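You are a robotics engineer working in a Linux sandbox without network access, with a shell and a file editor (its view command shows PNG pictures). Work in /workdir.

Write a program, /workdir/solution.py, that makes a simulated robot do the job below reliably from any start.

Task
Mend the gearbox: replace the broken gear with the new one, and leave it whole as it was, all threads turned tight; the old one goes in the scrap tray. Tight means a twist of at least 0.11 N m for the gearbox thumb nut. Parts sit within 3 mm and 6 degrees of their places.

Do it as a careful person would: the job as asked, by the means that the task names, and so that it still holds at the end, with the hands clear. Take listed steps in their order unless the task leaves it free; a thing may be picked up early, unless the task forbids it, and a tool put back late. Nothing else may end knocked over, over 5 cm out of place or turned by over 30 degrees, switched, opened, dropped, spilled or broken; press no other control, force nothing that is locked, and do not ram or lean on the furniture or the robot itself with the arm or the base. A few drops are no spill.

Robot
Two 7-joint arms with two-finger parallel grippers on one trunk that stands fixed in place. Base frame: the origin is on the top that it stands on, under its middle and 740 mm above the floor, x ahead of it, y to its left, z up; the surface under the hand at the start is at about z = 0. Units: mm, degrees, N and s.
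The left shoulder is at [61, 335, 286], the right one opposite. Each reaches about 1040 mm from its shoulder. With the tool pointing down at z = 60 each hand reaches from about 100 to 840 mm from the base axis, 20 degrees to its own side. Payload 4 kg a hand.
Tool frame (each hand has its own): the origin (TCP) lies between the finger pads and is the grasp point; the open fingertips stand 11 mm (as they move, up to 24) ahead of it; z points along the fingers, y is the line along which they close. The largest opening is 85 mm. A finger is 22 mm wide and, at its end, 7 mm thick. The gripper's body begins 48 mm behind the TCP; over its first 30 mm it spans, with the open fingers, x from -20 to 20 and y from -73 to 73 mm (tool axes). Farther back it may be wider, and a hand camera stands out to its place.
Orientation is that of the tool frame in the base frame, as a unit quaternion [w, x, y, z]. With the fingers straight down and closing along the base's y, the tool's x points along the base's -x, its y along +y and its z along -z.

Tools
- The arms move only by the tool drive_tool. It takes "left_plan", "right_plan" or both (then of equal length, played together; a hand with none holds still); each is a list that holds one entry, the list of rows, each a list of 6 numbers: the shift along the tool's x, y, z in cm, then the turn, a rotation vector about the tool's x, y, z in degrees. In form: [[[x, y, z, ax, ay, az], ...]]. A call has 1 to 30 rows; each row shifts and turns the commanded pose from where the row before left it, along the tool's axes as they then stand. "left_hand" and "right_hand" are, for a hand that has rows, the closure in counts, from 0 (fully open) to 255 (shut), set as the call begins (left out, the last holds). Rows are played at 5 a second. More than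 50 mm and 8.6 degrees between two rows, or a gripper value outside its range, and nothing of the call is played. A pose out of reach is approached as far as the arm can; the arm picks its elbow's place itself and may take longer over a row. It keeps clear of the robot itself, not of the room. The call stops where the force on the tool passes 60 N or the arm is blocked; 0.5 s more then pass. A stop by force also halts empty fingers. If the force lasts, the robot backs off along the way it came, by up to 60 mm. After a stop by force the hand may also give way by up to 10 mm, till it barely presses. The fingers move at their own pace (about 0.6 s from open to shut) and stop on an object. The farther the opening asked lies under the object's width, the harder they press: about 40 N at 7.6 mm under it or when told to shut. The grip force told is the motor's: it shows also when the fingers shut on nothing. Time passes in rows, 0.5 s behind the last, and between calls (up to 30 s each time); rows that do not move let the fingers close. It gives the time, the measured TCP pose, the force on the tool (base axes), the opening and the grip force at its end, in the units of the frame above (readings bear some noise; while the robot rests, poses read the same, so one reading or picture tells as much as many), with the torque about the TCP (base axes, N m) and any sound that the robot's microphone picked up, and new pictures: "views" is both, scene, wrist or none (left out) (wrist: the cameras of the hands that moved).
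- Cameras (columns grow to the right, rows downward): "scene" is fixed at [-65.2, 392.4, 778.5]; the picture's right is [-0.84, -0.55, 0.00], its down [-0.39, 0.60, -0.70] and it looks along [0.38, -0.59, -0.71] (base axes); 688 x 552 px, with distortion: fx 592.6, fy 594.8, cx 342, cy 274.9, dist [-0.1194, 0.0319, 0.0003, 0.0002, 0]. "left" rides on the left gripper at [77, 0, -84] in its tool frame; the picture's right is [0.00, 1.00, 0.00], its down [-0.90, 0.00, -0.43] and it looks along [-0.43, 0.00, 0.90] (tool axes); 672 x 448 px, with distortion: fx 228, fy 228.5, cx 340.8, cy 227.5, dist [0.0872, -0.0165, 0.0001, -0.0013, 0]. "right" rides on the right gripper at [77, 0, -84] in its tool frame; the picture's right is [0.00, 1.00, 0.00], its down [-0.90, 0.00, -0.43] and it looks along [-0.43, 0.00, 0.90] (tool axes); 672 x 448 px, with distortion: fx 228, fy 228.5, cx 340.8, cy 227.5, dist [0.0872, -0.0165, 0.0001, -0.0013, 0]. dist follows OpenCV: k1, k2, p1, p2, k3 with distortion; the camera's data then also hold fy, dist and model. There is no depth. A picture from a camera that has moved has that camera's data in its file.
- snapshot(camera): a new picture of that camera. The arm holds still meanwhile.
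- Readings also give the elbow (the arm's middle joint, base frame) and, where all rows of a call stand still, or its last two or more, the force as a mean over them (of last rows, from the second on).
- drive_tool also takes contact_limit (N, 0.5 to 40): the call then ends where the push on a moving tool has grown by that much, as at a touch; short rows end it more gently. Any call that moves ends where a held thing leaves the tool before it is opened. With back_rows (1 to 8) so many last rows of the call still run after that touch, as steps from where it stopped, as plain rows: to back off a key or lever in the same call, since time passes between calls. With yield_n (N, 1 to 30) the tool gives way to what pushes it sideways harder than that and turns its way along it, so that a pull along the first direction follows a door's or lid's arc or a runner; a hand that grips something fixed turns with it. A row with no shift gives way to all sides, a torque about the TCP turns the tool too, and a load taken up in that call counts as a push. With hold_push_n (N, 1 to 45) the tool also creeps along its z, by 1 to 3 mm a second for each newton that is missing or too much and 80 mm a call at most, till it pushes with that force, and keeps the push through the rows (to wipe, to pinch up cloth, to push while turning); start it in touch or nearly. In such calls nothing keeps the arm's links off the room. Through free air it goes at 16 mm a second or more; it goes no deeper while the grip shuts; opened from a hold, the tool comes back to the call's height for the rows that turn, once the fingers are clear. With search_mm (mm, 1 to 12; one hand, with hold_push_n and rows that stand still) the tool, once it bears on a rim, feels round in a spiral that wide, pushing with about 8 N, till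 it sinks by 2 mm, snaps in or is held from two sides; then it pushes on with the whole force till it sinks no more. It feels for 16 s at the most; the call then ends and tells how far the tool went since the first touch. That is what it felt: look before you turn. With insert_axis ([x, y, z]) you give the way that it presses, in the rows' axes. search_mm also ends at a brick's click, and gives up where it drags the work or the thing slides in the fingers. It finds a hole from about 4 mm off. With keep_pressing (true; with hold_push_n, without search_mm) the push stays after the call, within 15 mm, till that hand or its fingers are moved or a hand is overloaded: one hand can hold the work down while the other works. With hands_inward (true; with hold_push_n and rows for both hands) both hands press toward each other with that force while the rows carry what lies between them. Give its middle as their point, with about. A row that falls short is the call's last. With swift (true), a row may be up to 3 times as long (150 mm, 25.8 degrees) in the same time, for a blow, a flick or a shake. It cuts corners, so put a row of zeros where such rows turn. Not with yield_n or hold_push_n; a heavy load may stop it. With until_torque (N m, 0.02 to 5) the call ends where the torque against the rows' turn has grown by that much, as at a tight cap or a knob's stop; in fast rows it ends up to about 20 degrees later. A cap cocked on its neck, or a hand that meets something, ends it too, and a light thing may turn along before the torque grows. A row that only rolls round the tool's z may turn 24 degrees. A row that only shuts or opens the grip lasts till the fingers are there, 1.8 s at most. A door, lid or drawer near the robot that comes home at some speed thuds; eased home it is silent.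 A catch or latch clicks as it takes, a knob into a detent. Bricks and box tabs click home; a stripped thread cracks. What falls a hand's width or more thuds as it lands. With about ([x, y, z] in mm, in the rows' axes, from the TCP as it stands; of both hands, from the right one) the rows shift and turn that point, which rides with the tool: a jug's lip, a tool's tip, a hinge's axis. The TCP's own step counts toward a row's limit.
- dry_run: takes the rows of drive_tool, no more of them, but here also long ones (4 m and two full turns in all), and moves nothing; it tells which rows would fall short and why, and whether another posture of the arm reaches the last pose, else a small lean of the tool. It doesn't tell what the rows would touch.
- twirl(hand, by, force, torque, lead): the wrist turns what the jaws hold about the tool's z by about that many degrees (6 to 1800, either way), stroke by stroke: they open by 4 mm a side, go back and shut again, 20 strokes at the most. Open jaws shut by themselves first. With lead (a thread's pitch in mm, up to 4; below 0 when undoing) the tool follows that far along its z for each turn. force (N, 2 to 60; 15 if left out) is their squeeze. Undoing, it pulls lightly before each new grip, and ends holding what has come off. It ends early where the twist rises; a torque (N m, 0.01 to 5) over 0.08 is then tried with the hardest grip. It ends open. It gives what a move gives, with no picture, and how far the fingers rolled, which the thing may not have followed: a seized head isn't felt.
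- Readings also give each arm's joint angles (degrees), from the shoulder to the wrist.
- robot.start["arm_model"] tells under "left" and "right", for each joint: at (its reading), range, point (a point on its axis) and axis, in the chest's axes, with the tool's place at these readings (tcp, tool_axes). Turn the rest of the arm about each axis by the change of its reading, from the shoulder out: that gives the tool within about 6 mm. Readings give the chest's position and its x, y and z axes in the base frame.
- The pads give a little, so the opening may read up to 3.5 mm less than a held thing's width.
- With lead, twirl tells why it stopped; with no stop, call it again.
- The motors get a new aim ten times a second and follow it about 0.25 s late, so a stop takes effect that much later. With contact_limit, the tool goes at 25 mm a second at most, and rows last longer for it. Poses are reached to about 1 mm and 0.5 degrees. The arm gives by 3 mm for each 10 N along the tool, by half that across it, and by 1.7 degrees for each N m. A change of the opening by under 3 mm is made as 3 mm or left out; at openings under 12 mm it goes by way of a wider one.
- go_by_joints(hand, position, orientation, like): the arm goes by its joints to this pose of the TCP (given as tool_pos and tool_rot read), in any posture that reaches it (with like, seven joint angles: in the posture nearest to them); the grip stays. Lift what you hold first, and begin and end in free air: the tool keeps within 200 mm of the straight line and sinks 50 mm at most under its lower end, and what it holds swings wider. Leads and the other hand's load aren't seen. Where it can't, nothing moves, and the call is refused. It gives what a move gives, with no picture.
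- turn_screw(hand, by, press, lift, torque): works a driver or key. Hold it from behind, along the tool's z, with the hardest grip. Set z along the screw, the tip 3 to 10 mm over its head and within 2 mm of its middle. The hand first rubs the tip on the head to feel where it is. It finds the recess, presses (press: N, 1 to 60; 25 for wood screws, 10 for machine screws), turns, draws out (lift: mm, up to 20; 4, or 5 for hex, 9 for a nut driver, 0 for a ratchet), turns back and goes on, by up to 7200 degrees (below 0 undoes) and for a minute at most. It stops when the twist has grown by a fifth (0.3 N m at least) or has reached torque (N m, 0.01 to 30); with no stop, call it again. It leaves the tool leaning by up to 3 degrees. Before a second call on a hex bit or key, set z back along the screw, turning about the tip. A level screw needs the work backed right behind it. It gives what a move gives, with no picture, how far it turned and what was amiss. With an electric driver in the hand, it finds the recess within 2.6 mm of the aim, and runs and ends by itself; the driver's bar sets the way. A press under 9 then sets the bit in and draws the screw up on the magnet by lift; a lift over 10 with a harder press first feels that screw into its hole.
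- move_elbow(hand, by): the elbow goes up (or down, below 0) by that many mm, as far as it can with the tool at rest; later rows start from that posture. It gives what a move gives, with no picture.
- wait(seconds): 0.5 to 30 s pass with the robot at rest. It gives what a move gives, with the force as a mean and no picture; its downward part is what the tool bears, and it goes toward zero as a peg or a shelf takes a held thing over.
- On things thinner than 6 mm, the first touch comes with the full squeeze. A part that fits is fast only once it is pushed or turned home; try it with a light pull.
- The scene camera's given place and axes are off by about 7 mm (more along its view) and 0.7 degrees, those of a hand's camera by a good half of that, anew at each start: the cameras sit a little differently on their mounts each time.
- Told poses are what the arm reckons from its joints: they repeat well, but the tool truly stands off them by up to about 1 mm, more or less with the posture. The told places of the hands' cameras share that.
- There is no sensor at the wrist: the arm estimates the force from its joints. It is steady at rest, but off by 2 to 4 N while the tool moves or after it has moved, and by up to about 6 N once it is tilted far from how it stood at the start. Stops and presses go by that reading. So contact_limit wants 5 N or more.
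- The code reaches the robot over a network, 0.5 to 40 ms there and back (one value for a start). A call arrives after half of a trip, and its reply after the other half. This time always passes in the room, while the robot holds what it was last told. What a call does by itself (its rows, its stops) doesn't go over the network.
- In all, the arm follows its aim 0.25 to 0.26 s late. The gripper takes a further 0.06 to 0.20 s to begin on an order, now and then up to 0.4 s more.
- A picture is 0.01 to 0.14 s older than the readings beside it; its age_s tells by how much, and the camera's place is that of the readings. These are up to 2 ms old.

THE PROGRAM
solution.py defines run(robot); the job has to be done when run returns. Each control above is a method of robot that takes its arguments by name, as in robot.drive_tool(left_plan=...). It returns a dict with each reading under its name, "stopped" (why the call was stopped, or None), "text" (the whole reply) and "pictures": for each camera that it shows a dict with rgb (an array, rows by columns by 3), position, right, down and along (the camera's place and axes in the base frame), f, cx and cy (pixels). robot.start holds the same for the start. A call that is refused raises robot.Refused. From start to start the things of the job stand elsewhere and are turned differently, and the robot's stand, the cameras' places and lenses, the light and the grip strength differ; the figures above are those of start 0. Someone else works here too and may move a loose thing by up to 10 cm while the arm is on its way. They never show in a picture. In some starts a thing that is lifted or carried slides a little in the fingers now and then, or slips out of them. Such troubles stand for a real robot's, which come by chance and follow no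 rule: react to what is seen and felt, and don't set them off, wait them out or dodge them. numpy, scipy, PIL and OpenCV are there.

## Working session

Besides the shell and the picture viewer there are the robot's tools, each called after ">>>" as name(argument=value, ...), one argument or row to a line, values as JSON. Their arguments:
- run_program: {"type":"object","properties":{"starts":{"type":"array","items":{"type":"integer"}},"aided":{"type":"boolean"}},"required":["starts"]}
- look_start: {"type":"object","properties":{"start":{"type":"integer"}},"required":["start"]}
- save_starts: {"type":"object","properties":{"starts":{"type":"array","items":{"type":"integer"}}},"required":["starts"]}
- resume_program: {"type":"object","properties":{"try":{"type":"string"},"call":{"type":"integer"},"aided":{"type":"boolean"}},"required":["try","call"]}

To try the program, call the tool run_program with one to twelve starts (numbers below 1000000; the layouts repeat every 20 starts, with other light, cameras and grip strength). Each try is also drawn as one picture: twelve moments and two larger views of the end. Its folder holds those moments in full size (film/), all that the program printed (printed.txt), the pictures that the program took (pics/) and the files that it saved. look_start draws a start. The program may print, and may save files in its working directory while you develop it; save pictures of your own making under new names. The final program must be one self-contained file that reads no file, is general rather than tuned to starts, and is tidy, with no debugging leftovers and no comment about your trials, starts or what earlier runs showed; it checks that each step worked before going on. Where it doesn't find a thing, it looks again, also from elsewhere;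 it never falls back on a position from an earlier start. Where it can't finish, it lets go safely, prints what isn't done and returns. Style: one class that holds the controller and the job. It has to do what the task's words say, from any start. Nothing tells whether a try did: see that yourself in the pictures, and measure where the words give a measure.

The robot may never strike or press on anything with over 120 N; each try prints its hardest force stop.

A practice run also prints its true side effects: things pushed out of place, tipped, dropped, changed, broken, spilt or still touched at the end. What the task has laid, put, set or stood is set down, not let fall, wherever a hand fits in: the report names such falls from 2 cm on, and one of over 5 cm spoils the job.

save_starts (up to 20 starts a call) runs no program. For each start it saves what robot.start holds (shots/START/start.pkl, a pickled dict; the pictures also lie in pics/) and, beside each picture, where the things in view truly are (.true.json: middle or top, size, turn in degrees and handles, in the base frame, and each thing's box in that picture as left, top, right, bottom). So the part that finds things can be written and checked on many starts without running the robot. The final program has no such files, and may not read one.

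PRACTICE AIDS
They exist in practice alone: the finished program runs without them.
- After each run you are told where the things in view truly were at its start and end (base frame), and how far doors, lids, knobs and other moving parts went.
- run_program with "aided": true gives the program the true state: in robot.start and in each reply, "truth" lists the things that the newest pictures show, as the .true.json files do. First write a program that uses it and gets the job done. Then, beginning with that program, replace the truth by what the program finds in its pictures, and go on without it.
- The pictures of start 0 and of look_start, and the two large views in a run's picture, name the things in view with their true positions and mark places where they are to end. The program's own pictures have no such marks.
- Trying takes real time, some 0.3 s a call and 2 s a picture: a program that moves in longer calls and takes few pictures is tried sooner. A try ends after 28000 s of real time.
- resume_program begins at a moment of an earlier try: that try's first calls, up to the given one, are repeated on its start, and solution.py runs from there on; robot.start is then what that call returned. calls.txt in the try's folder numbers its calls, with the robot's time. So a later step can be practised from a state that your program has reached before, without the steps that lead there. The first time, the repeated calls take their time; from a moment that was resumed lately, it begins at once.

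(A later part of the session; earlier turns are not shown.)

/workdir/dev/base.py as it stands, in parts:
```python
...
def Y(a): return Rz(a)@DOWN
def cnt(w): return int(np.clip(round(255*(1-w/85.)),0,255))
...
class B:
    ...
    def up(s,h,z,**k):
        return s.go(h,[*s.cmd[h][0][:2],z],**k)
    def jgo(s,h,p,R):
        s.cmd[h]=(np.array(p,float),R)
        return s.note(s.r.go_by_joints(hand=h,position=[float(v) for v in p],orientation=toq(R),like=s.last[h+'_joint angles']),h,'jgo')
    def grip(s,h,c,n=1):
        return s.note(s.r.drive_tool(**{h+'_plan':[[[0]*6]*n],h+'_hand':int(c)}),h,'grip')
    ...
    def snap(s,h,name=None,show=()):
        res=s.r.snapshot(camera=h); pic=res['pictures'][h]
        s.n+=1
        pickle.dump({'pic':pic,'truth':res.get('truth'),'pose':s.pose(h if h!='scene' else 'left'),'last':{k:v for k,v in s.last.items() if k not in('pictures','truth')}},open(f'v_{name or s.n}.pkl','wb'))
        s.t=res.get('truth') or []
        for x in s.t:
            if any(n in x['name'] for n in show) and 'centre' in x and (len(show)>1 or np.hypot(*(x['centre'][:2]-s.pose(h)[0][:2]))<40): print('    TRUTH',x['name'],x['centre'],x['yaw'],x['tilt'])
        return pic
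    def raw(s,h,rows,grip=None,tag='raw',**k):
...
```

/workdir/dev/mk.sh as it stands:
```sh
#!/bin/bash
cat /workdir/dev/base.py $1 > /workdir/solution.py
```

>>> resume_program(
  try="010_start0",
  call=352,
  aided=true,
)

```text
start 0: the program ran to its end; ended at 1069 s after 76 calls; force stops 0; side effects: none; picture: runs/012_start0/film.png
truly, at the start (base frame, mm): steel pinion middle [338.0, 38.0, 49.0], turned -90.0 degrees; new gear middle [412.0, 187.0, 18.0], turned -40.0 degrees; yellow gear middle [338.0, -38.0, 40.0], turned -90.0 degrees; green top plate middle [338.0, 0.0, 55.0], turned -90.0 degrees; gearbox thumb nut middle [338.0, 89.0, 66.0], turned -90.0 degrees; gearbox thumb nut middle [338.0, -89.0, 66.0], turned -90.0 degrees; red handwheel middle [338.0, 38.0, 74.0], turned -90.0 degrees; broken gear middle [338.0, 0.0, 40.0], turned -90.0 degrees; scrap tray top [233.0, -262.0, 4.0], turned -57.0 degrees; leaflet middle [575.0, -15.0, 133.0], turned -91.0 degrees; brass pole middle [428.0, 299.0, 47.0], turned -90.0 degrees; brass pole middle [428.0, 337.0, 47.0], turned -90.0 degrees; scrap tray middle [233.0, -262.0, 12.0], turned -57.0 degrees; white horse middle [358.0, 344.0, 22.0], turned -97.0 degrees; brass pole middle [428.0, 375.0, 47.0], turned -90.0 degrees; white horse middle [303.0, 340.0, 22.0], turned -87.0 degrees
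truly, at the end (base frame, mm): new gear middle [338.0, 0.0, 40.0], turned -35.0 degrees; yellow gear middle [338.0, -38.0, 40.0], turned -90.0 degrees; green top plate middle [338.0, 0.0, 55.0], turned -90.0 degrees; gearbox thumb nut middle [338.0, 89.0, 66.0], turned 42.0 degrees; gearbox thumb nut middle [202.0, 48.0, 6.0], turned -91.0 degrees; red handwheel middle [339.0, 38.0, 75.0], turned -120.0 degrees; broken gear middle [301.0, -200.0, 18.0], turned -90.0 degrees; scrap tray top [233.0, -262.0, 4.0], turned -57.0 degrees; leaflet middle [575.0, -15.0, 133.0], turned -91.0 degrees; brass pole middle [428.0, 299.0, 47.0], turned -90.0 degrees; white horse middle [303.0, 340.0, 22.0], turned -87.0 degrees; white horse middle [245.0, 365.0, 22.0], turned -95.0 degrees; white horse middle [298.0, 440.0, 22.0], turned -81.0 degrees; white horse middle [358.0, 344.0, 22.0], turned -97.0 degrees; white horse middle [353.0, 444.0, 22.0], turned -86.0 degrees; brass pole middle [428.0, 375.0, 47.0], turned -90.0 degrees
 e [-0.2  0.2  0.6] [ 0.1 -0.1 -0. ] F [1.3, 0.7, -0.8] T [-0.07, 0.26, -0.06] w 47.9 39.7 
    TRUTH red handwheel [241.0, 130.0, 101.0] -90.0 0
go 1050.0 r [337.2  38.2 120. ] yaw -90.0 e [-0.2  0.2  0. ] [ 0.  -0.2 -0. ] F [-0.1, 1.2, -1.1] T [-0.09, 0.06, 0.01] w 47.9 39.3 
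dith 1052.2 r [338.   38.3 119.9] yaw -90.2 e [ 0.6  0.3 -0.1] [ 0.  -0.2 -0.2] F [0.3, 1.0, -0.9] T [-0.03, 0.1, 0.02] w 47.9 40.0 
    TRUTH red handwheel [339.0, 38.0, 100.0] -120.0 0
go 1055.9 r [337.9  38.3  94.5] yaw -90.2 e [0.5 0.3 6.5] [-0.1 -0.1 -0.2] F [0.6, 0.5, -0.4] T [-0.16, 0.22, 0.03] w 47.9 40.3 stopped in row 16 (right hand): the force on the tool change
    TRUTH red handwheel [339.0, 38.0, 75.0] -120.0 0
push 1057.0 r [337.9  38.5  94.4] yaw -90.2 e [-0.   0.2  0.9] [ 0.1 -0.1  0. ] F [0.5, 0.4, 1.4] T [-0.15, 0.26, 0.03] w 47.9 39.6 
[([339.0, 38.0, 75.0], -120.0, 0)]
push 1058.1 r [338.   38.5  94.3] yaw -90.2 e [0.1 0.2 1.8] [ 0.1 -0.1  0. ] F [0.3, -0.2, 3.6] T [-0.17, 0.29, 0.03] w 47.9 39.1 
[([339.0, 38.0, 75.0], -120.0, 0)]
push 1059.2 r [338.   38.6  94.3] yaw -90.2 e [0.1 0.3 2.8] [ 0.1 -0.1  0. ] F [-0.2, -0.7, 5.6] T [-0.18, 0.29, 0.03] w 47.9 39.7 
[([339.0, 38.0, 75.0], -120.0, 0)]
push 1060.3 r [338.   38.6  94.3] yaw -90.2 e [0.1 0.3 3.8] [ 0.1 -0.1  0. ] F [-0.5, -1.1, 7.6] T [-0.23, 0.31, 0.03] w 47.9 39.6 
[([339.0, 38.0, 75.0], -120.0, 0)]
push 1061.5 r [338.   38.7  94.2] yaw -90.2 e [0.1 0.4 4.7] [ 0.1 -0.1  0. ] F [-1.0, -1.7, 9.7] T [-0.23, 0.3, 0.03] w 47.9 39.8 
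[([339.0, 38.0, 75.0], -120.0, 0)]
push 1062.6 r [338.   38.7  94.2] yaw -90.2 e [0.1 0.4 5.7] [ 0.1 -0.1  0. ] F [-1.4, -2.3, 11.6] T [-0.24, 0.31, 0.02] w 47.9 39.4 
[([339.0, 38.0, 75.0], -120.0, 0)]
push 1063.7 r [338.   38.8  94.1] yaw -90.2 e [0.1 0.5 6.6] [ 0.1 -0.1  0. ] F [-1.8, -2.8, 13.4] T [-0.25, 0.31, 0.03] w 47.9 39.9 
[([339.0, 38.0, 74.0], -120.0, 0)]
push 1064.8 r [337.9  38.8  94.1] yaw -90.2 e [-0.   0.5  7.6] [ 0.1 -0.1  0. ] F [-2.2, -3.1, 15.5] T [-0.28, 0.3, 0.03] w 47.9 39.4 
[([339.0, 38.0, 74.0], -120.0, 0)]
raw 1066.5 r [337.9  38.9  94.2] yaw -90.2 e [-0.   0.6  1.7] [ 0.1 -0.1  0. ] F [0.1, -0.2, 3.6] T [-0.16, 0.27, 0.03] w 47.9 39.7 
grip 1068.0 r [337.8  38.8  94.2] yaw -90.2 e [-0.1  0.5  1.7] [ 0.1 -0.1  0. ] F [0.8, 0.6, -1.2] T [-0.13, 0.21, 0.04] w 59.8 0.0 
go 1068.9 r [338.1  38.6 129.9] yaw -90.2 e [ 0.2  0.3 -0.1] [ 0.1 -0.1  0. ] F [-0.3, -0.2, -1.1] T [0.04, 0.02, -0.13] w 59.8 0.1 
    TRUTH red handwheel [339.0, 38.0, 75.0] -120.0 0
```

```bash
cd /workdir; grep -v "^jgo\|^back\|^go\|^dith" $(ls -d runs/* | tail -1)/printed.txt | head -48 | cut -c1-220
```

```text
grip 904.4 r [337.3  88.8  84.9] yaw -68.1 e [ 0.   0.  -0.1] [ 0.  -0.  -0.5] F [-0.2, 0.7, -0.3] T [-0.11, 0.02, -0.05] w 33.8 0.1 
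grip 912.6 r [239.6  11.4  25.4] yaw -89.8 e [ 0.1  0.4 -0.1] [0.  0.  0.2] F [0.0, 2.8, -0.2] T [-0.41, 0.08, 0.05] w 0.0 31.4 
turn 926.3 r [337.3 -87.4  94.1] yaw -155.0 e [-0.7  1.   0.4] [ 0.3  0.3 -0.1] F [-0.2, 0.8, -0.9] T [-0.1, 0.0, 0.02] w 16.9 0.0 
[]
turn 933.9 r [337.3 -87.5  92.8] yaw -155.5 e [-0.7  0.9 -0.3] [ 0.1  0.1 -0.5] F [1.4, 0.7, -1.2] T [-0.12, 0.31, 0.02] w 16.9 0.0 
[]
turn 942.8 r [337.3 -89.3  92.4] yaw -154.8 e [-0.7 -0.9 -0.1] [-0.1  0.3  0.2] F [-1.2, 0.8, -0.7] T [-0.16, -0.17, -0.07] w 16.9 0.1 
[]
turn 950.1 r [337.7 -88.3  92. ] yaw -155.5 e [-0.3  0.1  0.1] [ 0.1  0.2 -0.5] F [0.9, 0.5, -1.2] T [-0.08, 0.23, -0.16] w 16.9 0.0 
[]
turn 958.2 r [336.9 -88.9  90.5] yaw -154.9 e [-1.1 -0.5 -0.8] [0.3 0.2 0. ] F [0.7, 1.1, -1.4] T [-0.14, 0.1, -0.01] w 16.9 0.1 
[]
turn 966.6 r [336.9 -88.9  90.5] yaw -155.0 e [-1.1 -0.5 -0.2] [ 0.3  0.2 -0.1] F [0.1, 2.5, -1.6] T [-0.43, 0.13, 0.05] w 16.9 0.0 
[]
turn 975.7 r [337.5 -89.2  90. ] yaw -154.9 e [-0.5 -0.8 -0.1] [0.2 0.2 0. ] F [-1.1, 1.3, -1.1] T [-0.23, -0.05, -0.03] w 16.9 0.1 
[]
turn 982.9 r [338.3 -88.5  90.2] yaw -155.3 e [ 0.3 -0.1  0.7] [ 0.4  0.2 -0.3] F [0.8, 0.6, -1.0] T [-0.08, 0.26, -0.08] w 16.9 0.0 
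[]
turn 990.2 r [337.3 -88.5  89.5] yaw -155.2 e [-0.7 -0.1  0.6] [ 0.4  0.1 -0.2] F [0.1, 1.2, -0.9] T [-0.08, 0.05, -0.04] w 16.9 0.1 
[]
turn 997.7 r [337.4 -88.6  88.1] yaw -155.3 e [-0.6 -0.2 -0.2] [ 0.1  0.2 -0.3] F [0.7, 1.0, -0.5] T [-0.18, 0.16, 0.04] w 16.9 0.0 
[]
turn 1006.6 r [337.5 -89.6  87.9] yaw -155.0 e [-0.5 -1.2  0.2] [ 0.1  0.2 -0.1] F [-0.8, 2.0, -0.6] T [-0.29, 0.02, 0.04] w 16.9 0.1 
[]
turn 1015.5 r [337.2 -89.2  87.1] yaw -155.0 e [-0.8 -0.8 -0. ] [ 0.2  0.2 -0.1] F [0.1, 0.9, -1.6] T [-0.06, 0.01, -0.07] w 16.9 0.1 
[]
    TEXT right hand out of reach, approached as far as the arm can: row 7 (row 7: joint 6, 7 at its end (1 is at the shoulder); short by 2.0 mm and 8.0 degrees)
raw 1024.5 r [336.8 -87.7  87. ] yaw 116.7 e [-1.2  0.7 -0.1] [  0.5  -0.5 -48.4] F [8.1, 5.2, -0.5] T [-0.14, 0.15, 0.15] w 4.0 40.1 
raw 1025.2 r [336.8 -87.6  87. ] yaw 112.8 e [-1.2  0.8 -0.1] [  0.4  -0.4 -48.2] F [6.2, 4.4, -0.8] T [-0.15, 0.1, 0.08] w 4.0 39.6 
[]
raw 1025.9 r [336.8 -87.4  87. ] yaw 109.0 e [-1.2  1.  -0.1] [  0.5  -0.4 -48.1] F [6.6, 4.9, -1.7] T [-0.18, -0.01, 0.09] w 4.0 39.7 
[]
raw 1026.6 r [336.9 -87.3  87. ] yaw 105.0 e [-1.1  1.1 -0.1] [  0.6  -0.5 -48.1] F [7.7, 5.1, -1.6] T [-0.25, 0.29, 0.14] w 4.0 39.9 
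[]
raw 1027.3 r [337.1 -87.2  87.2] yaw 100.8 e [-0.9  1.2  0.1] [  0.5  -0.6 -48.2] F [9.3, 6.4, -1.1] T [-0.22, 0.14, 0.13] w 4.0 39.7 
[]
raw 1028.0 r [337.2 -87.1  87.2] yaw 96.6 e [-0.8  1.3  0.1] [  0.7  -0.5 -48.4] F [7.9, 4.5, -2.0] T [-0.01, 0.01, 0.04] w 4.0 40.0 
[]
raw 1028.7 r [337.4 -87.   87.2] yaw 92.9 e [-0.6  1.4  0.1] [  0.6  -0.4 -48.1] F [8.2, 5.8, -1.5] T [-0.12, 0.03, 0.02] w 4.0 39.6 
[]
raw 1029.4 r [337.5 -86.9  87.2] yaw 89.0 e [-0.5  1.5  0.1] [  0.6  -0.3 -48. ] F [6.7, 5.9, -1.2] T [-0.22, -0.08, 0.19] w 4.0 39.8 
[]
raw 1030.2 r [337.6 -86.8  87.2] yaw 84.8 e [-0.4  1.6  0.1] [  0.7  -0.5 -48.2] F [6.4, 4.1, -0.6] T [-0.17, -0.07, 0.14] w 4.0 39.5 
[]
grip 1031.7 r [337.5 -86.7  87.1] yaw 84.8 e [-0.5  1.7 -0. ] [  0.7  -0.5 -48.2] F [-0.2, 0.7, -0.6] T [-0.14, 0.01, 0.0] w 34.6 0.2 
    TEXT right hand out of reach, approached as far as the arm can: row 4 (row 4: joint 6, 7 at its end (1 is at the shoulder); short by 5.0 mm and 3.0 degrees)
    TRUTH red handwheel [241.0, 130.0, 11.0] -90.0 0
grip 1047.4 r [239.8 130.3  30.3] yaw -60.0 e [-0.2  0.3  0.3] [ 0.1 -0.1 -0. ] F [0.0, 0.0, -0.3] T [0.07, 0.01, -0.06] w 47.9 39.7 
```

```bash
cd /workdir; tail -1 runs/012_start0/calls.txt; cat > dev/e12.py <<'E'
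def run(robot):
    b=B(robot); h='right'
    W=Y(-90)
    def wh(r): print([(t['centre'],t['yaw'],t['tilt']) for t in r['truth'] if 'wheel' in t['name'] or 'pinion' in t['name']])
    b.snap(h,'w4',['wheel'])
    b.jgo(h,[337.6,38,115],W); b.grip(h,255); b.snap(h,'w5',['wheel'])
    r=b.up(h,95,step=2,contact_limit=5)
    for i in range(11):
        r=b.raw(h,[[0,0,.15,0,0,0],Z,Z],tag='push'); wh(r)
    b.up(h,120,step=5); b.grip(h,cnt(60)); b.snap(h,'w6',['wheel'])
    b.jgo(h,[337.6,38,110],W);b.up(h,93,step=10); b.grip(h,255)
    for i in range(8):
        r=b.raw(h,[[0,0,-.1,0,0,0],Z,Z],tag='pull'); wh(r)
    b.up(h,110,step=4);b.up(h,88,step=2,contact_limit=6)
    for i in range(11):
        r=b.raw(h,[[0,0,.15,0,0,0],Z,Z],tag='push'); wh(r)
E
dev/mk.sh dev/e12.py
```

```text
428 1068.9 s snapshot
```

>>> resume_program(
  try="012_start0",
  call=428,
  aided=true,
)

```text
start 0: the program ran to its end; ended at 1116 s after 43 calls; force stops 0; side effects: gears wheel is still touched; picture: runs/013_start0/film.png
truly, at the start (base frame, mm): steel pinion middle [338.0, 38.0, 49.0], turned -90.0 degrees; new gear middle [412.0, 187.0, 18.0], turned -40.0 degrees; yellow gear middle [338.0, -38.0, 40.0], turned -90.0 degrees; green top plate middle [338.0, 0.0, 55.0], turned -90.0 degrees; gearbox thumb nut middle [338.0, 89.0, 66.0], turned -90.0 degrees; gearbox thumb nut middle [338.0, -89.0, 66.0], turned -90.0 degrees; red handwheel middle [338.0, 38.0, 74.0], turned -90.0 degrees; broken gear middle [338.0, 0.0, 40.0], turned -90.0 degrees; scrap tray top [233.0, -262.0, 4.0], turned -57.0 degrees; leaflet middle [575.0, -15.0, 133.0], turned -91.0 degrees; brass pole middle [428.0, 299.0, 47.0], turned -90.0 degrees; brass pole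 middle [428.0, 337.0, 47.0], turned -90.0 degrees; scrap tray middle [233.0, -262.0, 12.0], turned -57.0 degrees; white horse middle [358.0, 344.0, 22.0], turned -97.0 degrees; brass pole middle [428.0, 375.0, 47.0], turned -90.0 degrees; white horse middle [303.0, 340.0, 22.0], turned -87.0 degrees
truly, at the end (base frame, mm): new gear middle [338.0, 0.0, 40.0], turned -35.0 degrees; yellow gear middle [338.0, -38.0, 40.0], turned -90.0 degrees; green top plate middle [338.0, 0.0, 55.0], turned -90.0 degrees; gearbox thumb nut middle [338.0, 89.0, 66.0], turned 42.0 degrees; gearbox thumb nut middle [202.0, 48.0, 6.0], turned -91.0 degrees; red handwheel middle [339.0, 39.0, 74.0], turned -120.0 degrees; broken gear middle [301.0, -200.0, 18.0], turned -90.0 degrees; scrap tray top [233.0, -262.0, 4.0], turned -57.0 degrees; leaflet middle [575.0, -15.0, 133.0], turned -91.0 degrees; brass pole middle [428.0, 299.0, 47.0], turned -90.0 degrees; white horse middle [303.0, 340.0, 22.0], turned -87.0 degrees; white horse middle [358.0, 344.0, 22.0], turned -97.0 degrees; brass pole middle [428.0, 337.0, 47.0], turned -90.0 degrees; white horse middle [245.0, 365.0, 22.0], turned -95.0 degrees; white horse middle [298.0, 440.0, 22.0], turned -81.0 degrees; white horse middle [353.0, 444.0, 22.0], turned -86.0 degrees
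.  -5.5] [ 0.1 -0.1 -0.2] F [1.8, 3.6, -16.3] T [-0.21, 0.09, -0.07] w 47.9 39.8 
[([338.0, 38.0, 75.0], -120.0, 0)]
pull 1100.5 r [337.5  38.  101.8] yaw -90.2 e [-0.1  0.   0.8] [ 0.1 -0.1 -0.2] F [0.4, 1.5, -1.1] T [-0.04, 0.17, -0.08] w 47.9 39.7 
    TEXT heard: pop
[([338.0, 38.0, 82.0], -120.0, 2)]
go 1101.6 r [337.6  38.1 110.7] yaw -90.2 e [0.  0.1 0.7] [ 0.1 -0.1 -0.2] F [0.5, 1.1, -0.8] T [-0.15, 0.11, 0.05] w 47.9 40.2 
go 1104.2 r [337.7  38.5  95.1] yaw -90.2 e [0.1 0.5 7.1] [ 0.1 -0.1 -0.2] F [0.1, 1.0, 0.7] T [-0.15, 0.15, 0.0] w 47.9 39.3 stopped in row 10 (right hand): the force on the tool change
push 1105.3 r [338.   38.   95.1] yaw -90.2 e [ 0.3 -0.5  1.5] [0.1 0.1 0. ] F [-0.6, 1.7, 2.3] T [-0.08, 0.17, -0.04] w 47.9 39.6 
[([339.0, 38.0, 75.0], -120.0, 2)]
push 1106.4 r [338.   38.6  94.8] yaw -90.2 e [0.3 0.1 2.7] [0.1 0.1 0. ] F [-1.0, 0.5, 5.8] T [0.01, 0.21, -0.03] w 47.9 39.6 
[([339.0, 39.0, 75.0], -120.0, 2)]
push 1107.5 r [337.9  38.4  94.7] yaw -90.2 e [ 0.2 -0.1  4.1] [ 0.2 -0.   0. ] F [-0.6, 1.5, 7.5] T [-0.02, 0.19, -0.04] w 47.9 39.6 
[([339.0, 39.0, 75.0], -120.0, 2)]
push 1108.6 r [338.1  38.5  94.5] yaw -90.2 e [ 0.4 -0.   5.4] [ 0.2 -0.   0. ] F [-0.9, 0.6, 11.8] T [-0.14, 0.26, -0.05] w 47.9 39.4 
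[([339.0, 39.0, 75.0], -120.0, 2)]
push 1109.8 r [338.   38.6  94.4] yaw -90.2 e [0.3 0.1 6.8] [ 0.1 -0.1  0. ] F [-0.8, -0.8, 14.0] T [-0.2, 0.24, -0.05] w 47.9 39.6 
[([339.0, 39.0, 74.0], -120.0, 2)]
push 1110.9 r [338.   38.4  93.7] yaw -90.1 e [ 0.3 -0.1  7.6] [0.2 0.1 0.1] F [-2.3, -0.6, 14.5] T [-0.11, 0.22, -0.02] w 47.9 40.1 
    TEXT heard: snap
[([339.0, 39.0, 74.0], -120.0, 2)]
push 1112.0 r [338.   38.5  93.7] yaw -90.2 e [ 0.3 -0.   9.1] [0.1 0.1 0. ] F [-3.1, -3.0, 18.7] T [-0.15, 0.23, -0.03] w 47.9 39.8 
[([339.0, 39.0, 74.0], -120.0, 2)]
push 1113.1 r [338.   38.5  93.7] yaw -90.2 e [ 0.3 -0.  10.6] [ 0.2 -0.   0. ] F [-3.6, -3.7, 20.6] T [-0.18, 0.21, -0.04] w 47.9 40.0 
[([339.0, 39.0, 74.0], -120.0, 2)]
push 1114.2 r [338.2  38.8  91. ] yaw -90.1 e [0.5 0.3 9.4] [ 0.2 -0.   0.1] F [-3.0, -2.5, 19.5] T [-0.13, 0.3, 0.01] w 47.9 39.1 
[([339.0, 39.0, 74.0], -120.0, 1)]
push 1115.3 r [337.9  39.   90. ] yaw -90.1 e [0.2 0.5 9.9] [ 0.2 -0.1  0.1] F [-3.1, -1.4, 21.1] T [-0.13, 0.29, -0.02] w 47.9 39.2 
[([339.0, 39.0, 74.0], -120.0, 1)]
push 1116.4 r [337.9  39.1  88.6] yaw -90.1 e [ 0.2  0.6 10. ] [ 0.2 -0.1  0.1] F [-3.4, -1.3, 21.2] T [-0.19, 0.25, 0.06] w 47.9 39.1 
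[([339.0, 39.0, 74.0], -120.0, 1)]
```

```bash
cd /workdir; grep -v "^jgo\|^back\|^dith" $(ls -d runs/* | tail -1)/printed.txt | head -52 | cut -c1-120
```

```text
    TRUTH red handwheel [339.0, 38.0, 75.0] -120.0 0
grip 1070.9 r [337.9  37.9 115.7] yaw -90.2 e [ 0.3 -0.1  0.7] [ 0.  -0.2 -0.2] F [-0.1, 0.6, -0.2] T [-0.03, 0.05, -0.0
    TRUTH red handwheel [339.0, 38.0, 75.0] -120.0 0
go 1073.0 r [337.6  37.6 104.8] yaw -90.2 e [ 0.  -0.4  9.8] [-0.1 -0.1 -0.2] F [0.4, 0.3, 0.4] T [0.04, 0.13, 0.07] w 0
push 1074.2 r [337.7  37.8 104.7] yaw -90.2 e [0.1 0.2 1.4] [ 0.1 -0.1  0. ] F [-0.1, -0.4, 3.9] T [0.02, 0.15, 0.08] w 
[([339.0, 39.0, 75.0], -120.0, 0)]
push 1075.3 r [337.7  37.8 104.6] yaw -90.2 e [0.1 0.2 2.8] [ 0.1 -0.1  0. ] F [-0.6, -1.0, 6.2] T [0.01, 0.15, 0.08] w 
[([339.0, 39.0, 75.0], -120.0, 0)]
push 1076.4 r [337.7  37.8 104.6] yaw -90.2 e [0.1 0.2 4.3] [ 0.1 -0.1  0. ] F [-1.0, -1.5, 8.1] T [-0.01, 0.16, 0.07] w
[([339.0, 39.0, 75.0], -120.0, 0)]
push 1077.5 r [337.7  37.9 104.4] yaw -90.2 e [0.1 0.3 5.6] [ 0.1 -0.1  0. ] F [-1.7, -2.5, 11.9] T [-0.05, 0.18, 0.07] 
[([339.0, 39.0, 75.0], -120.0, 0)]
push 1078.6 r [337.7  37.9 104.4] yaw -90.2 e [0.1 0.3 7.1] [ 0.1 -0.1  0. ] F [-2.2, -3.1, 14.0] T [-0.06, 0.18, 0.07] 
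[([339.0, 39.0, 75.0], -120.0, 0)]
push 1079.7 r [337.6  37.8 103.4] yaw -90.2 e [-0.   0.2  7.6] [0. 0. 0.] F [-2.7, -4.1, 16.8] T [-0.03, 0.25, 0.09] w 0
    TEXT heard: snap
[([338.0, 38.0, 74.0], -120.0, 0)]
push 1080.8 r [337.6  37.8 103.4] yaw -90.2 e [-0.   0.2  9.1] [ 0.1 -0.1  0. ] F [-2.8, -4.1, 18.5] T [-0.05, 0.23, 0.0
[([338.0, 38.0, 74.0], -120.0, 0)]
push 1081.9 r [337.6  37.8 103.3] yaw -90.2 e [-0.   0.2 10.5] [ 0.1 -0.1  0. ] F [-3.5, -5.2, 22.5] T [-0.09, 0.26, 0.0
[([338.0, 38.0, 74.0], -120.0, 0)]
push 1083.0 r [337.6  37.8 103.3] yaw -90.2 e [-0.   0.2 12. ] [ 0.1 -0.1  0. ] F [-3.9, -5.7, 24.4] T [-0.1, 0.27, 0.1]
[([338.0, 38.0, 74.0], -120.0, 0)]
push 1084.2 r [337.6  37.8 103.3] yaw -90.2 e [-0.   0.2 13.5] [ 0.1 -0.1  0. ] F [-4.2, -6.2, 26.4] T [-0.13, 0.29, 0.0
[([338.0, 38.0, 74.0], -120.0, 0)]
push 1085.3 r [337.6  37.8 103.2] yaw -90.2 e [-0.   0.2 14.9] [ 0.1 -0.1  0. ] F [-4.9, -7.3, 30.4] T [-0.15, 0.3, 0.1]
[([338.0, 38.0, 74.0], -120.0, 0)]
go 1087.2 r [338.2  38.3 119.6] yaw -90.2 e [ 0.6  0.7 -0.4] [ 0.1 -0.1  0. ] F [0.3, 0.7, -0.3] T [0.08, 0.12, -0.12] w
grip 1088.3 r [338.2  38.4 119.6] yaw -90.1 e [ 0.6  0.8 -0.4] [ 0.1 -0.1  0.1] F [0.3, 0.7, -0.3] T [0.09, 0.12, -0.12]
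    TRUTH red handwheel [338.0, 38.0, 74.0] -120.0 0
go 1090.0 r [337.3  37.9  93. ] yaw -90.2 e [-0.3 -0.1  0. ] [ 0.  -0.2 -0.2] F [0.4, 1.5, 0.4] T [-0.22, 0.12, 0.06] w 
grip 1091.6 r [337.3  38.   93.4] yaw -90.2 e [-0.3  0.   0.4] [ 0.1 -0.1 -0.2] F [0.5, 1.6, 0.5] T [-0.25, 0.17, 0.03] 
pull 1092.7 r [337.2  38.   94.2] yaw -90.2 e [-0.4  0.   0.2] [ 0.1 -0.1 -0.2] F [0.3, 1.7, 0.3] T [-0.25, 0.11, -0.05]
[([338.0, 38.0, 74.0], -120.0, 0)]
pull 1093.8 r [337.1  37.8  94.4] yaw -90.2 e [-0.5 -0.2 -0.6] [ 0.1 -0.1 -0.2] F [0.2, 1.5, -1.2] T [-0.26, 0.11, -0.09
[([338.0, 38.0, 75.0], -120.0, 0)]
pull 1095.0 r [337.4  38.1  94.4] yaw -90.2 e [-0.2  0.1 -1.6] [-0.2 -0.  -0.2] F [-0.9, 0.9, -4.7] T [-0.25, 0.16, -0.0
[([338.0, 38.0, 75.0], -120.0, 0)]
pull 1096.1 r [337.5  38.1  94.5] yaw -90.2 e [-0.1  0.1 -2.5] [ 0.   0.  -0.2] F [0.5, 2.3, -8.3] T [-0.24, 0.13, -0.08
[([338.0, 38.0, 75.0], -120.0, 0)]
pull 1097.2 r [337.5  38.1  94.5] yaw -90.2 e [-0.1  0.1 -3.5] [ 0.1 -0.1 -0.2] F [1.1, 2.8, -11.3] T [-0.22, 0.1, -0.08
[([338.0, 38.0, 75.0], -120.0, 0)]
pull 1098.3 r [337.4  38.   94.5] yaw -90.2 e [-0.2  0.  -4.5] [ 0.1 -0.1 -0.2] F [1.4, 3.1, -14.3] T [-0.22, 0.09, -0.0
[([338.0, 38.0, 75.0], -120.0, 0)]
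pull 1099.4 r [337.4  38.   94.5] yaw -90.2 e [-0.2  0.  -5.5] [ 0.1 -0.1 -0.2] F [1.8, 3.6, -16.3] T [-0.21, 0.09, -0.0
[([338.0, 38.0, 75.0], -120.0, 0)]
pull 1100.5 r [337.5  38.  101.8] yaw -90.2 e [-0.1  0.   0.8] [ 0.1 -0.1 -0.2] F [0.4, 1.5, -1.1] T [-0.04, 0.17, -0.08
    TEXT heard: pop
[([338.0, 38.0, 82.0], -120.0, 2)]
go 1101.6 r [337.6  38.1 110.7] yaw -90.2 e [0.  0.1 0.7] [ 0.1 -0.1 -0.2] F [0.5, 1.1, -0.8] T [-0.15, 0.11, 0.05] w 47
go 1104.2 r [337.7  38.5  95.1] yaw -90.2 e [0.1 0.5 7.1] [ 0.1 -0.1 -0.2] F [0.1, 1.0, 0.7] T [-0.15, 0.15, 0.0] w 47.9
push 1105.3 r [338.   38.   95.1] yaw -90.2 e [ 0.3 -0.5  1.5] [0.1 0.1 0. ] F [-0.6, 1.7, 2.3] T [-0.08, 0.17, -0.04] w
```

```bash
cd /workdir; ls; ls dev runs shots | head -100; cat dev/base.py; cat dev/show.py; cat dev/mk.sh; cat dev/summ.py
```

```text
dev
pics
runs
shots
solution.py
start0
dev:
a.png
b.png
base.py
c.png
e1.py
e10.py
e11.py
e12.py
e2.py
e3.py
e4.py
e5.py
e6.py
e7.py
e8.py
e9.py
m_left0.png
m_left1.png
m_right0.png
m_right1.png
m_scene0.png
m_scene1.png
mk.sh
mont.py
show.py
summ.py

runs:
002_start0
003_start0
004_start0
005_start0
006_start0
007_start0
008_start0
009_start0
010_start0
011_start0
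012_start0
013_start0

shots:
0
1
10
11
12
13
14
15
16
17
18
19
2
3
4
5
6
7
8
9
import numpy as np, cv2, pickle
from scipy.spatial.transform import Rotation as Rot
np.set_printoptions(precision=2,suppress=True,linewidth=200)
DOWN=np.diag([-1.,1,-1])
def quat(q): return Rot.from_quat([q[1],q[2],q[3],q[0]]).as_matrix()
def toq(R):
    q=Rot.from_matrix(R).as_quat(); return [float(q[3]),*map(float,q[:3])]
def Rz(a): return Rot.from_euler('z',a,degrees=True).as_matrix()
def Ry(a): return Rot.from_euler('y',a,degrees=True).as_matrix()
def Rx(a): return Rot.from_euler('x',a,degrees=True).as_matrix()
def Y(a): return Rz(a)@DOWN
def cnt(w): return int(np.clip(round(255*(1-w/85.)),0,255))
def extra(res):
    for l in res['text'].split('\n'):
        if not any(l.startswith(k) for k in ['left_','right_','chest','time','left joints','right joints','truth','stopped']): print('    TEXT',l[:400])
class B:
    def __init__(s,robot):
        s.r=robot; s.last=robot.start; s.n=0; s.cmd={}
        for h in ('left','right'): s.sync(h)
    def sync(s,h): s.cmd[h]=s.pose(h)
    def pose(s,h): return np.array(s.last[h+'_tool_pos'],float),quat(s.last[h+'_tool_rot'])
    def note(s,res,h,tag=''):
        s.last=res
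        p,R=s.pose(h); c,C=s.cmd[h]
        yaw=np.degrees(np.arctan2(-R[0,1],R[1,1]))
        print(tag,res['time'],h[0],p,'yaw %.1f'%yaw,'e',np.round(p-c,1),np.round(Rot.from_matrix(R@C.T).as_rotvec(degrees=True),1),'F',res[h+'_ft_force'],'T',res[h+'_wrist_torque'],'w',res[h+'_grip_width'],res[h+'_gripper_force'],(res['stopped'] or '')[:60])
        extra(res)
        return res
    def rows(s,h,p,R,step=40,ang=8):
        p0,R0=s.cmd[h]
        rv=Rot.from_matrix(R0.T@R).as_rotvec(degrees=True)
        n=max(1,int(np.ceil(max(np.linalg.norm(p-p0)/step,np.linalg.norm(rv)/ang))))
        dR=Rot.from_rotvec(rv/n,degrees=True).as_matrix(); out=[]
        for i in range(n):
            out.append([*map(float,R0.T@(p-p0)/n/10),*map(float,rv/n)]); R0=R0@dR
        return out
    def go(s,h,p,R=None,grip=None,step=40,ang=8,still=0,**k):
        R=s.cmd[h][1] if R is None else R
        p=np.array(p,float)
        rows=s.rows(h,p,R,step,ang)+[[0]*6]*still
        s.cmd[h]=(p,R)
        while rows:
            a={h+'_plan':[rows[:30]]}; rows=rows[30:]
            if grip is not None: a[h+'_hand']=int(grip)
            res=s.note(s.r.drive_tool(**a,**k),h,'go')
            if res['stopped'] or 'hold_push_n' in k: s.sync(h); break
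        return res
    def up(s,h,z,**k):
        return s.go(h,[*s.cmd[h][0][:2],z],**k)
    def jgo(s,h,p,R):
        s.cmd[h]=(np.array(p,float),R)
        return s.note(s.r.go_by_joints(hand=h,position=[float(v) for v in p],orientation=toq(R),like=s.last[h+'_joint angles']),h,'jgo')
    def grip(s,h,c,n=1):
        return s.note(s.r.drive_tool(**{h+'_plan':[[[0]*6]*n],h+'_hand':int(c)}),h,'grip')
    def twirl(s,h,**k):
        res=s.note(s.r.twirl(hand=h,**k),h,'twirl'); s.sync(h); return res
    def snap(s,h,name=None,show=()):
        res=s.r.snapshot(camera=h); pic=res['pictures'][h]
        s.n+=1
        pickle.dump({'pic':pic,'truth':res.get('truth'),'pose':s.pose(h if h!='scene' else 'left'),'last':{k:v for k,v in s.last.items() if k not in('pictures','truth')}},open(f'v_{name or s.n}.pkl','wb'))
        s.t=res.get('truth') or []
        for x in s.t:
            if any(n in x['name'] for n in show) and 'centre' in x and (len(show)>1 or np.hypot(*(x['centre'][:2]-s.pose(h)[0][:2]))<40): print('    TRUTH',x['name'],x['centre'],x['yaw'],x['tilt'])
        return pic
    def raw(s,h,rows,grip=None,tag='raw',**k):
        p,R=s.cmd[h]
        for r in rows:
            p=p+R@np.array(r[:3])*10; R=R@Rot.from_rotvec(r[3:],degrees=True).as_matrix()
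        s.cmd[h]=(p,R)
        a={h+'_plan':[[list(map(float,r)) for r in rows]]}
        if grip is not None: a[h+'_hand']=int(grip)
        res=s.note(s.r.drive_tool(**a,**k),h,tag)
        if res['stopped'] or 'hold_push_n' in k: s.sync(h)
        return res
    def dither(s,h,n=8):
        rows=[];prev=np.zeros(6)
        for k in range(n):
            a=(1-(k+1)/n)*(-1)**k
            cur=np.array([.15,.15,.15,.7,.7,.7])*a
            rows.append(list(map(float,cur-prev))); prev=cur
        c=s.cmd[h]; r=s.raw(h,rows,tag='dith'); return r
Z=[0]*6
import sys,pickle,cv2,numpy as np
# show.py run out cols scale rot names...
run,out,cols,scale,rot=sys.argv[1],sys.argv[2],int(sys.argv[3]),float(sys.argv[4]),int(sys.argv[5])
ims=[]
for n in sys.argv[6:]:
    crop=None
    if ':' in n: n,c=n.split(':'); crop=list(map(int,c.split(',')))
    if n.endswith('.png'): im=cv2.imread(f'{run}/{n}')
    else: im=pickle.load(open(f'{run}/v_{n}.pkl','rb'))['pic']['rgb'][:,:,::-1]
    if crop: im=im[crop[1]:crop[3],crop[0]:crop[2]]
    if rot: im=im[::-1,::-1]
    im=cv2.resize(np.ascontiguousarray(im),None,fx=scale,fy=scale,interpolation=cv2.INTER_CUBIC)
    im=(255*(im/255.)**0.8).astype(np.uint8)
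    cv2.putText(im,n,(5,18),0,0.6,(0,255,0),1); ims.append(im)
while len(ims)%cols: ims.append(ims[0]*0)
cv2.imwrite(out,np.vstack([np.hstack(ims[i:i+cols]) for i in range(0,len(ims),cols)]))
#!/bin/bash
cat /workdir/dev/base.py $1 > /workdir/solution.py
import json,glob,pickle,sys
for s in range(20):
    d=pickle.load(open(f'shots/{s}/start.pkl','rb'))
    th={}
    for c in ['scene','left','right']:
        for t in json.load(open(f'shots/{s}/pics/000_{c}.true.json'))['things']:
            if 'centre' in t: th[(t['name'],tuple(t['centre']))]=t
    print('==',s,d['left_tool_pos'],d['right_tool_pos'],d['chest position'],d['pictures']['scene']['position'],d['pictures']['scene']['rgb'].shape,d['pictures']['left']['f'])
    for k in sorted(th):
        t=th[k]
        if any(w in k[0] for w in ['gear','plate','wheel','pinion','tray','leaflet']): print('   ',k[0],t['centre'],t['size'],t['yaw'],t['tilt'])
    print('    other:',sorted(set(k[0] for k in th if not any(w in k[0] for w in ['gear','plate','wheel','pinion','tray','leaflet']))))
```

```bash
cd /workdir; ls shots/0 shots/0/pics; python3 -c "
import json
d=json.load(open('shots/0/pics/000_scene.true.json')) if __import__('os').path.exists('shots/0/pics/000_scene.true.json') else None
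print(json.dumps(d)[:5000])
"
```

```text
shots/0:
pics
start.pkl

shots/0/pics:
000_left.json
000_left.png
000_left.true.json
000_right.json
000_right.png
000_right.true.json
000_scene.json
000_scene.png
000_scene.true.json
{"time_s": 0.0, "things": [{"name": "steel pinion", "centre": [338.0, 38.0, 49.0], "size": [18.0, 18.0, 55.0], "yaw": -90.0, "tilt": 0, "foot_top_z": [22.0, 77.0]}, {"name": "new gear", "centre": [412.0, 187.0, 18.0], "size": [56.0, 56.0, 36.0], "yaw": -40.0, "tilt": 0, "foot_top_z": [0.0, 36.0]}, {"name": "yellow gear", "centre": [338.0, -38.0, 40.0], "size": [56.0, 56.0, 36.0], "yaw": -90.0, "tilt": 0, "foot_top_z": [22.0, 58.0], "box": [259, 335, 296, 365]}, {"name": "green top plate", "centre": [338.0, 0.0, 55.0], "size": [216.0, 44.0, 10.0], "yaw": -90.0, "tilt": 0, "foot_top_z": [51.0, 60.0], "box": [201, 308, 314, 419]}, {"name": "gearbox thumb nut", "centre": [338.0, 89.0, 66.0], "size": [23.0, 23.0, 12.0], "yaw": -90.0, "tilt": 0, "foot_top_z": [60.0, 72.0], "box": [212, 386, 230, 404]}, {"name": "gearbox thumb nut", "centre": [338.0, -89.0, 66.0], "size": [23.0, 23.0, 12.0], "yaw": -90.0, "tilt": 0, "foot_top_z": [60.0, 72.0], "box": [288, 310, 302, 324]}, {"name": "red handwheel", "centre": [338.0, 38.0, 74.0], "size": [48.0, 48.0, 21.0], "yaw": -90.0, "tilt": 0, "foot_top_z": [63.0, 84.0], "box": [226, 352, 260, 382]}, {"name": "broken gear", "centre": [338.0, 0.0, 40.0], "size": [56.0, 56.0, 36.0], "yaw": -90.0, "tilt": 0, "foot_top_z": [22.0, 58.0], "box": [248, 359, 282, 386]}, {"name": "scrap tray", "top": [233.0, -262.0, 4.0], "size": [100.0, 90.0], "yaw": -57.0}, {"name": "leaflet", "centre": [575.0, -15.0, 133.0], "size": [420.0, 193.0, 265.0], "yaw": -91.0, "tilt": 0, "foot_top_z": [0.0, 265.0], "box": [-14, 118, 281, 380]}, {"name":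 "brass pole", "centre": [428.0, 299.0, 47.0], "size": [12.0, 12.0, 84.0], "yaw": -90.0, "tilt": 0, "foot_top_z": [5.0, 89.0]}, {"name": "brass pole", "centre": [428.0, 337.0, 47.0], "size": [12.0, 12.0, 84.0], "yaw": -90.0, "tilt": 0, "foot_top_z": [5.0, 89.0]}, {"name": "scrap tray", "centre": [233.0, -262.0, 12.0], "size": [110.0, 100.0, 24.0], "yaw": -57.0, "tilt": 0, "foot_top_z": [0.0, 24.0], "box": [374, 275, 435, 329]}, {"name": "white horse", "centre": [358.0, 344.0, 22.0], "size": [56.0, 12.0, 44.0], "yaw": -97.0, "tilt": 0, "foot_top_z": [0.0, 44.0], "box": [65, 549, 78, 559]}, {"name": "brass pole", "centre": [428.0, 375.0, 47.0], "size": [12.0, 12.0, 84.0], "yaw": -90.0, "tilt": 0, "foot_top_z": [5.0, 89.0], "box": [10, 509, 39, 539]}, {"name": "white horse", "centre": [303.0, 340.0, 22.0], "size": [56.0, 12.0, 44.0], "yaw": -87.0, "tilt": 0, "foot_top_z": [0.0, 44.0]}]}
```

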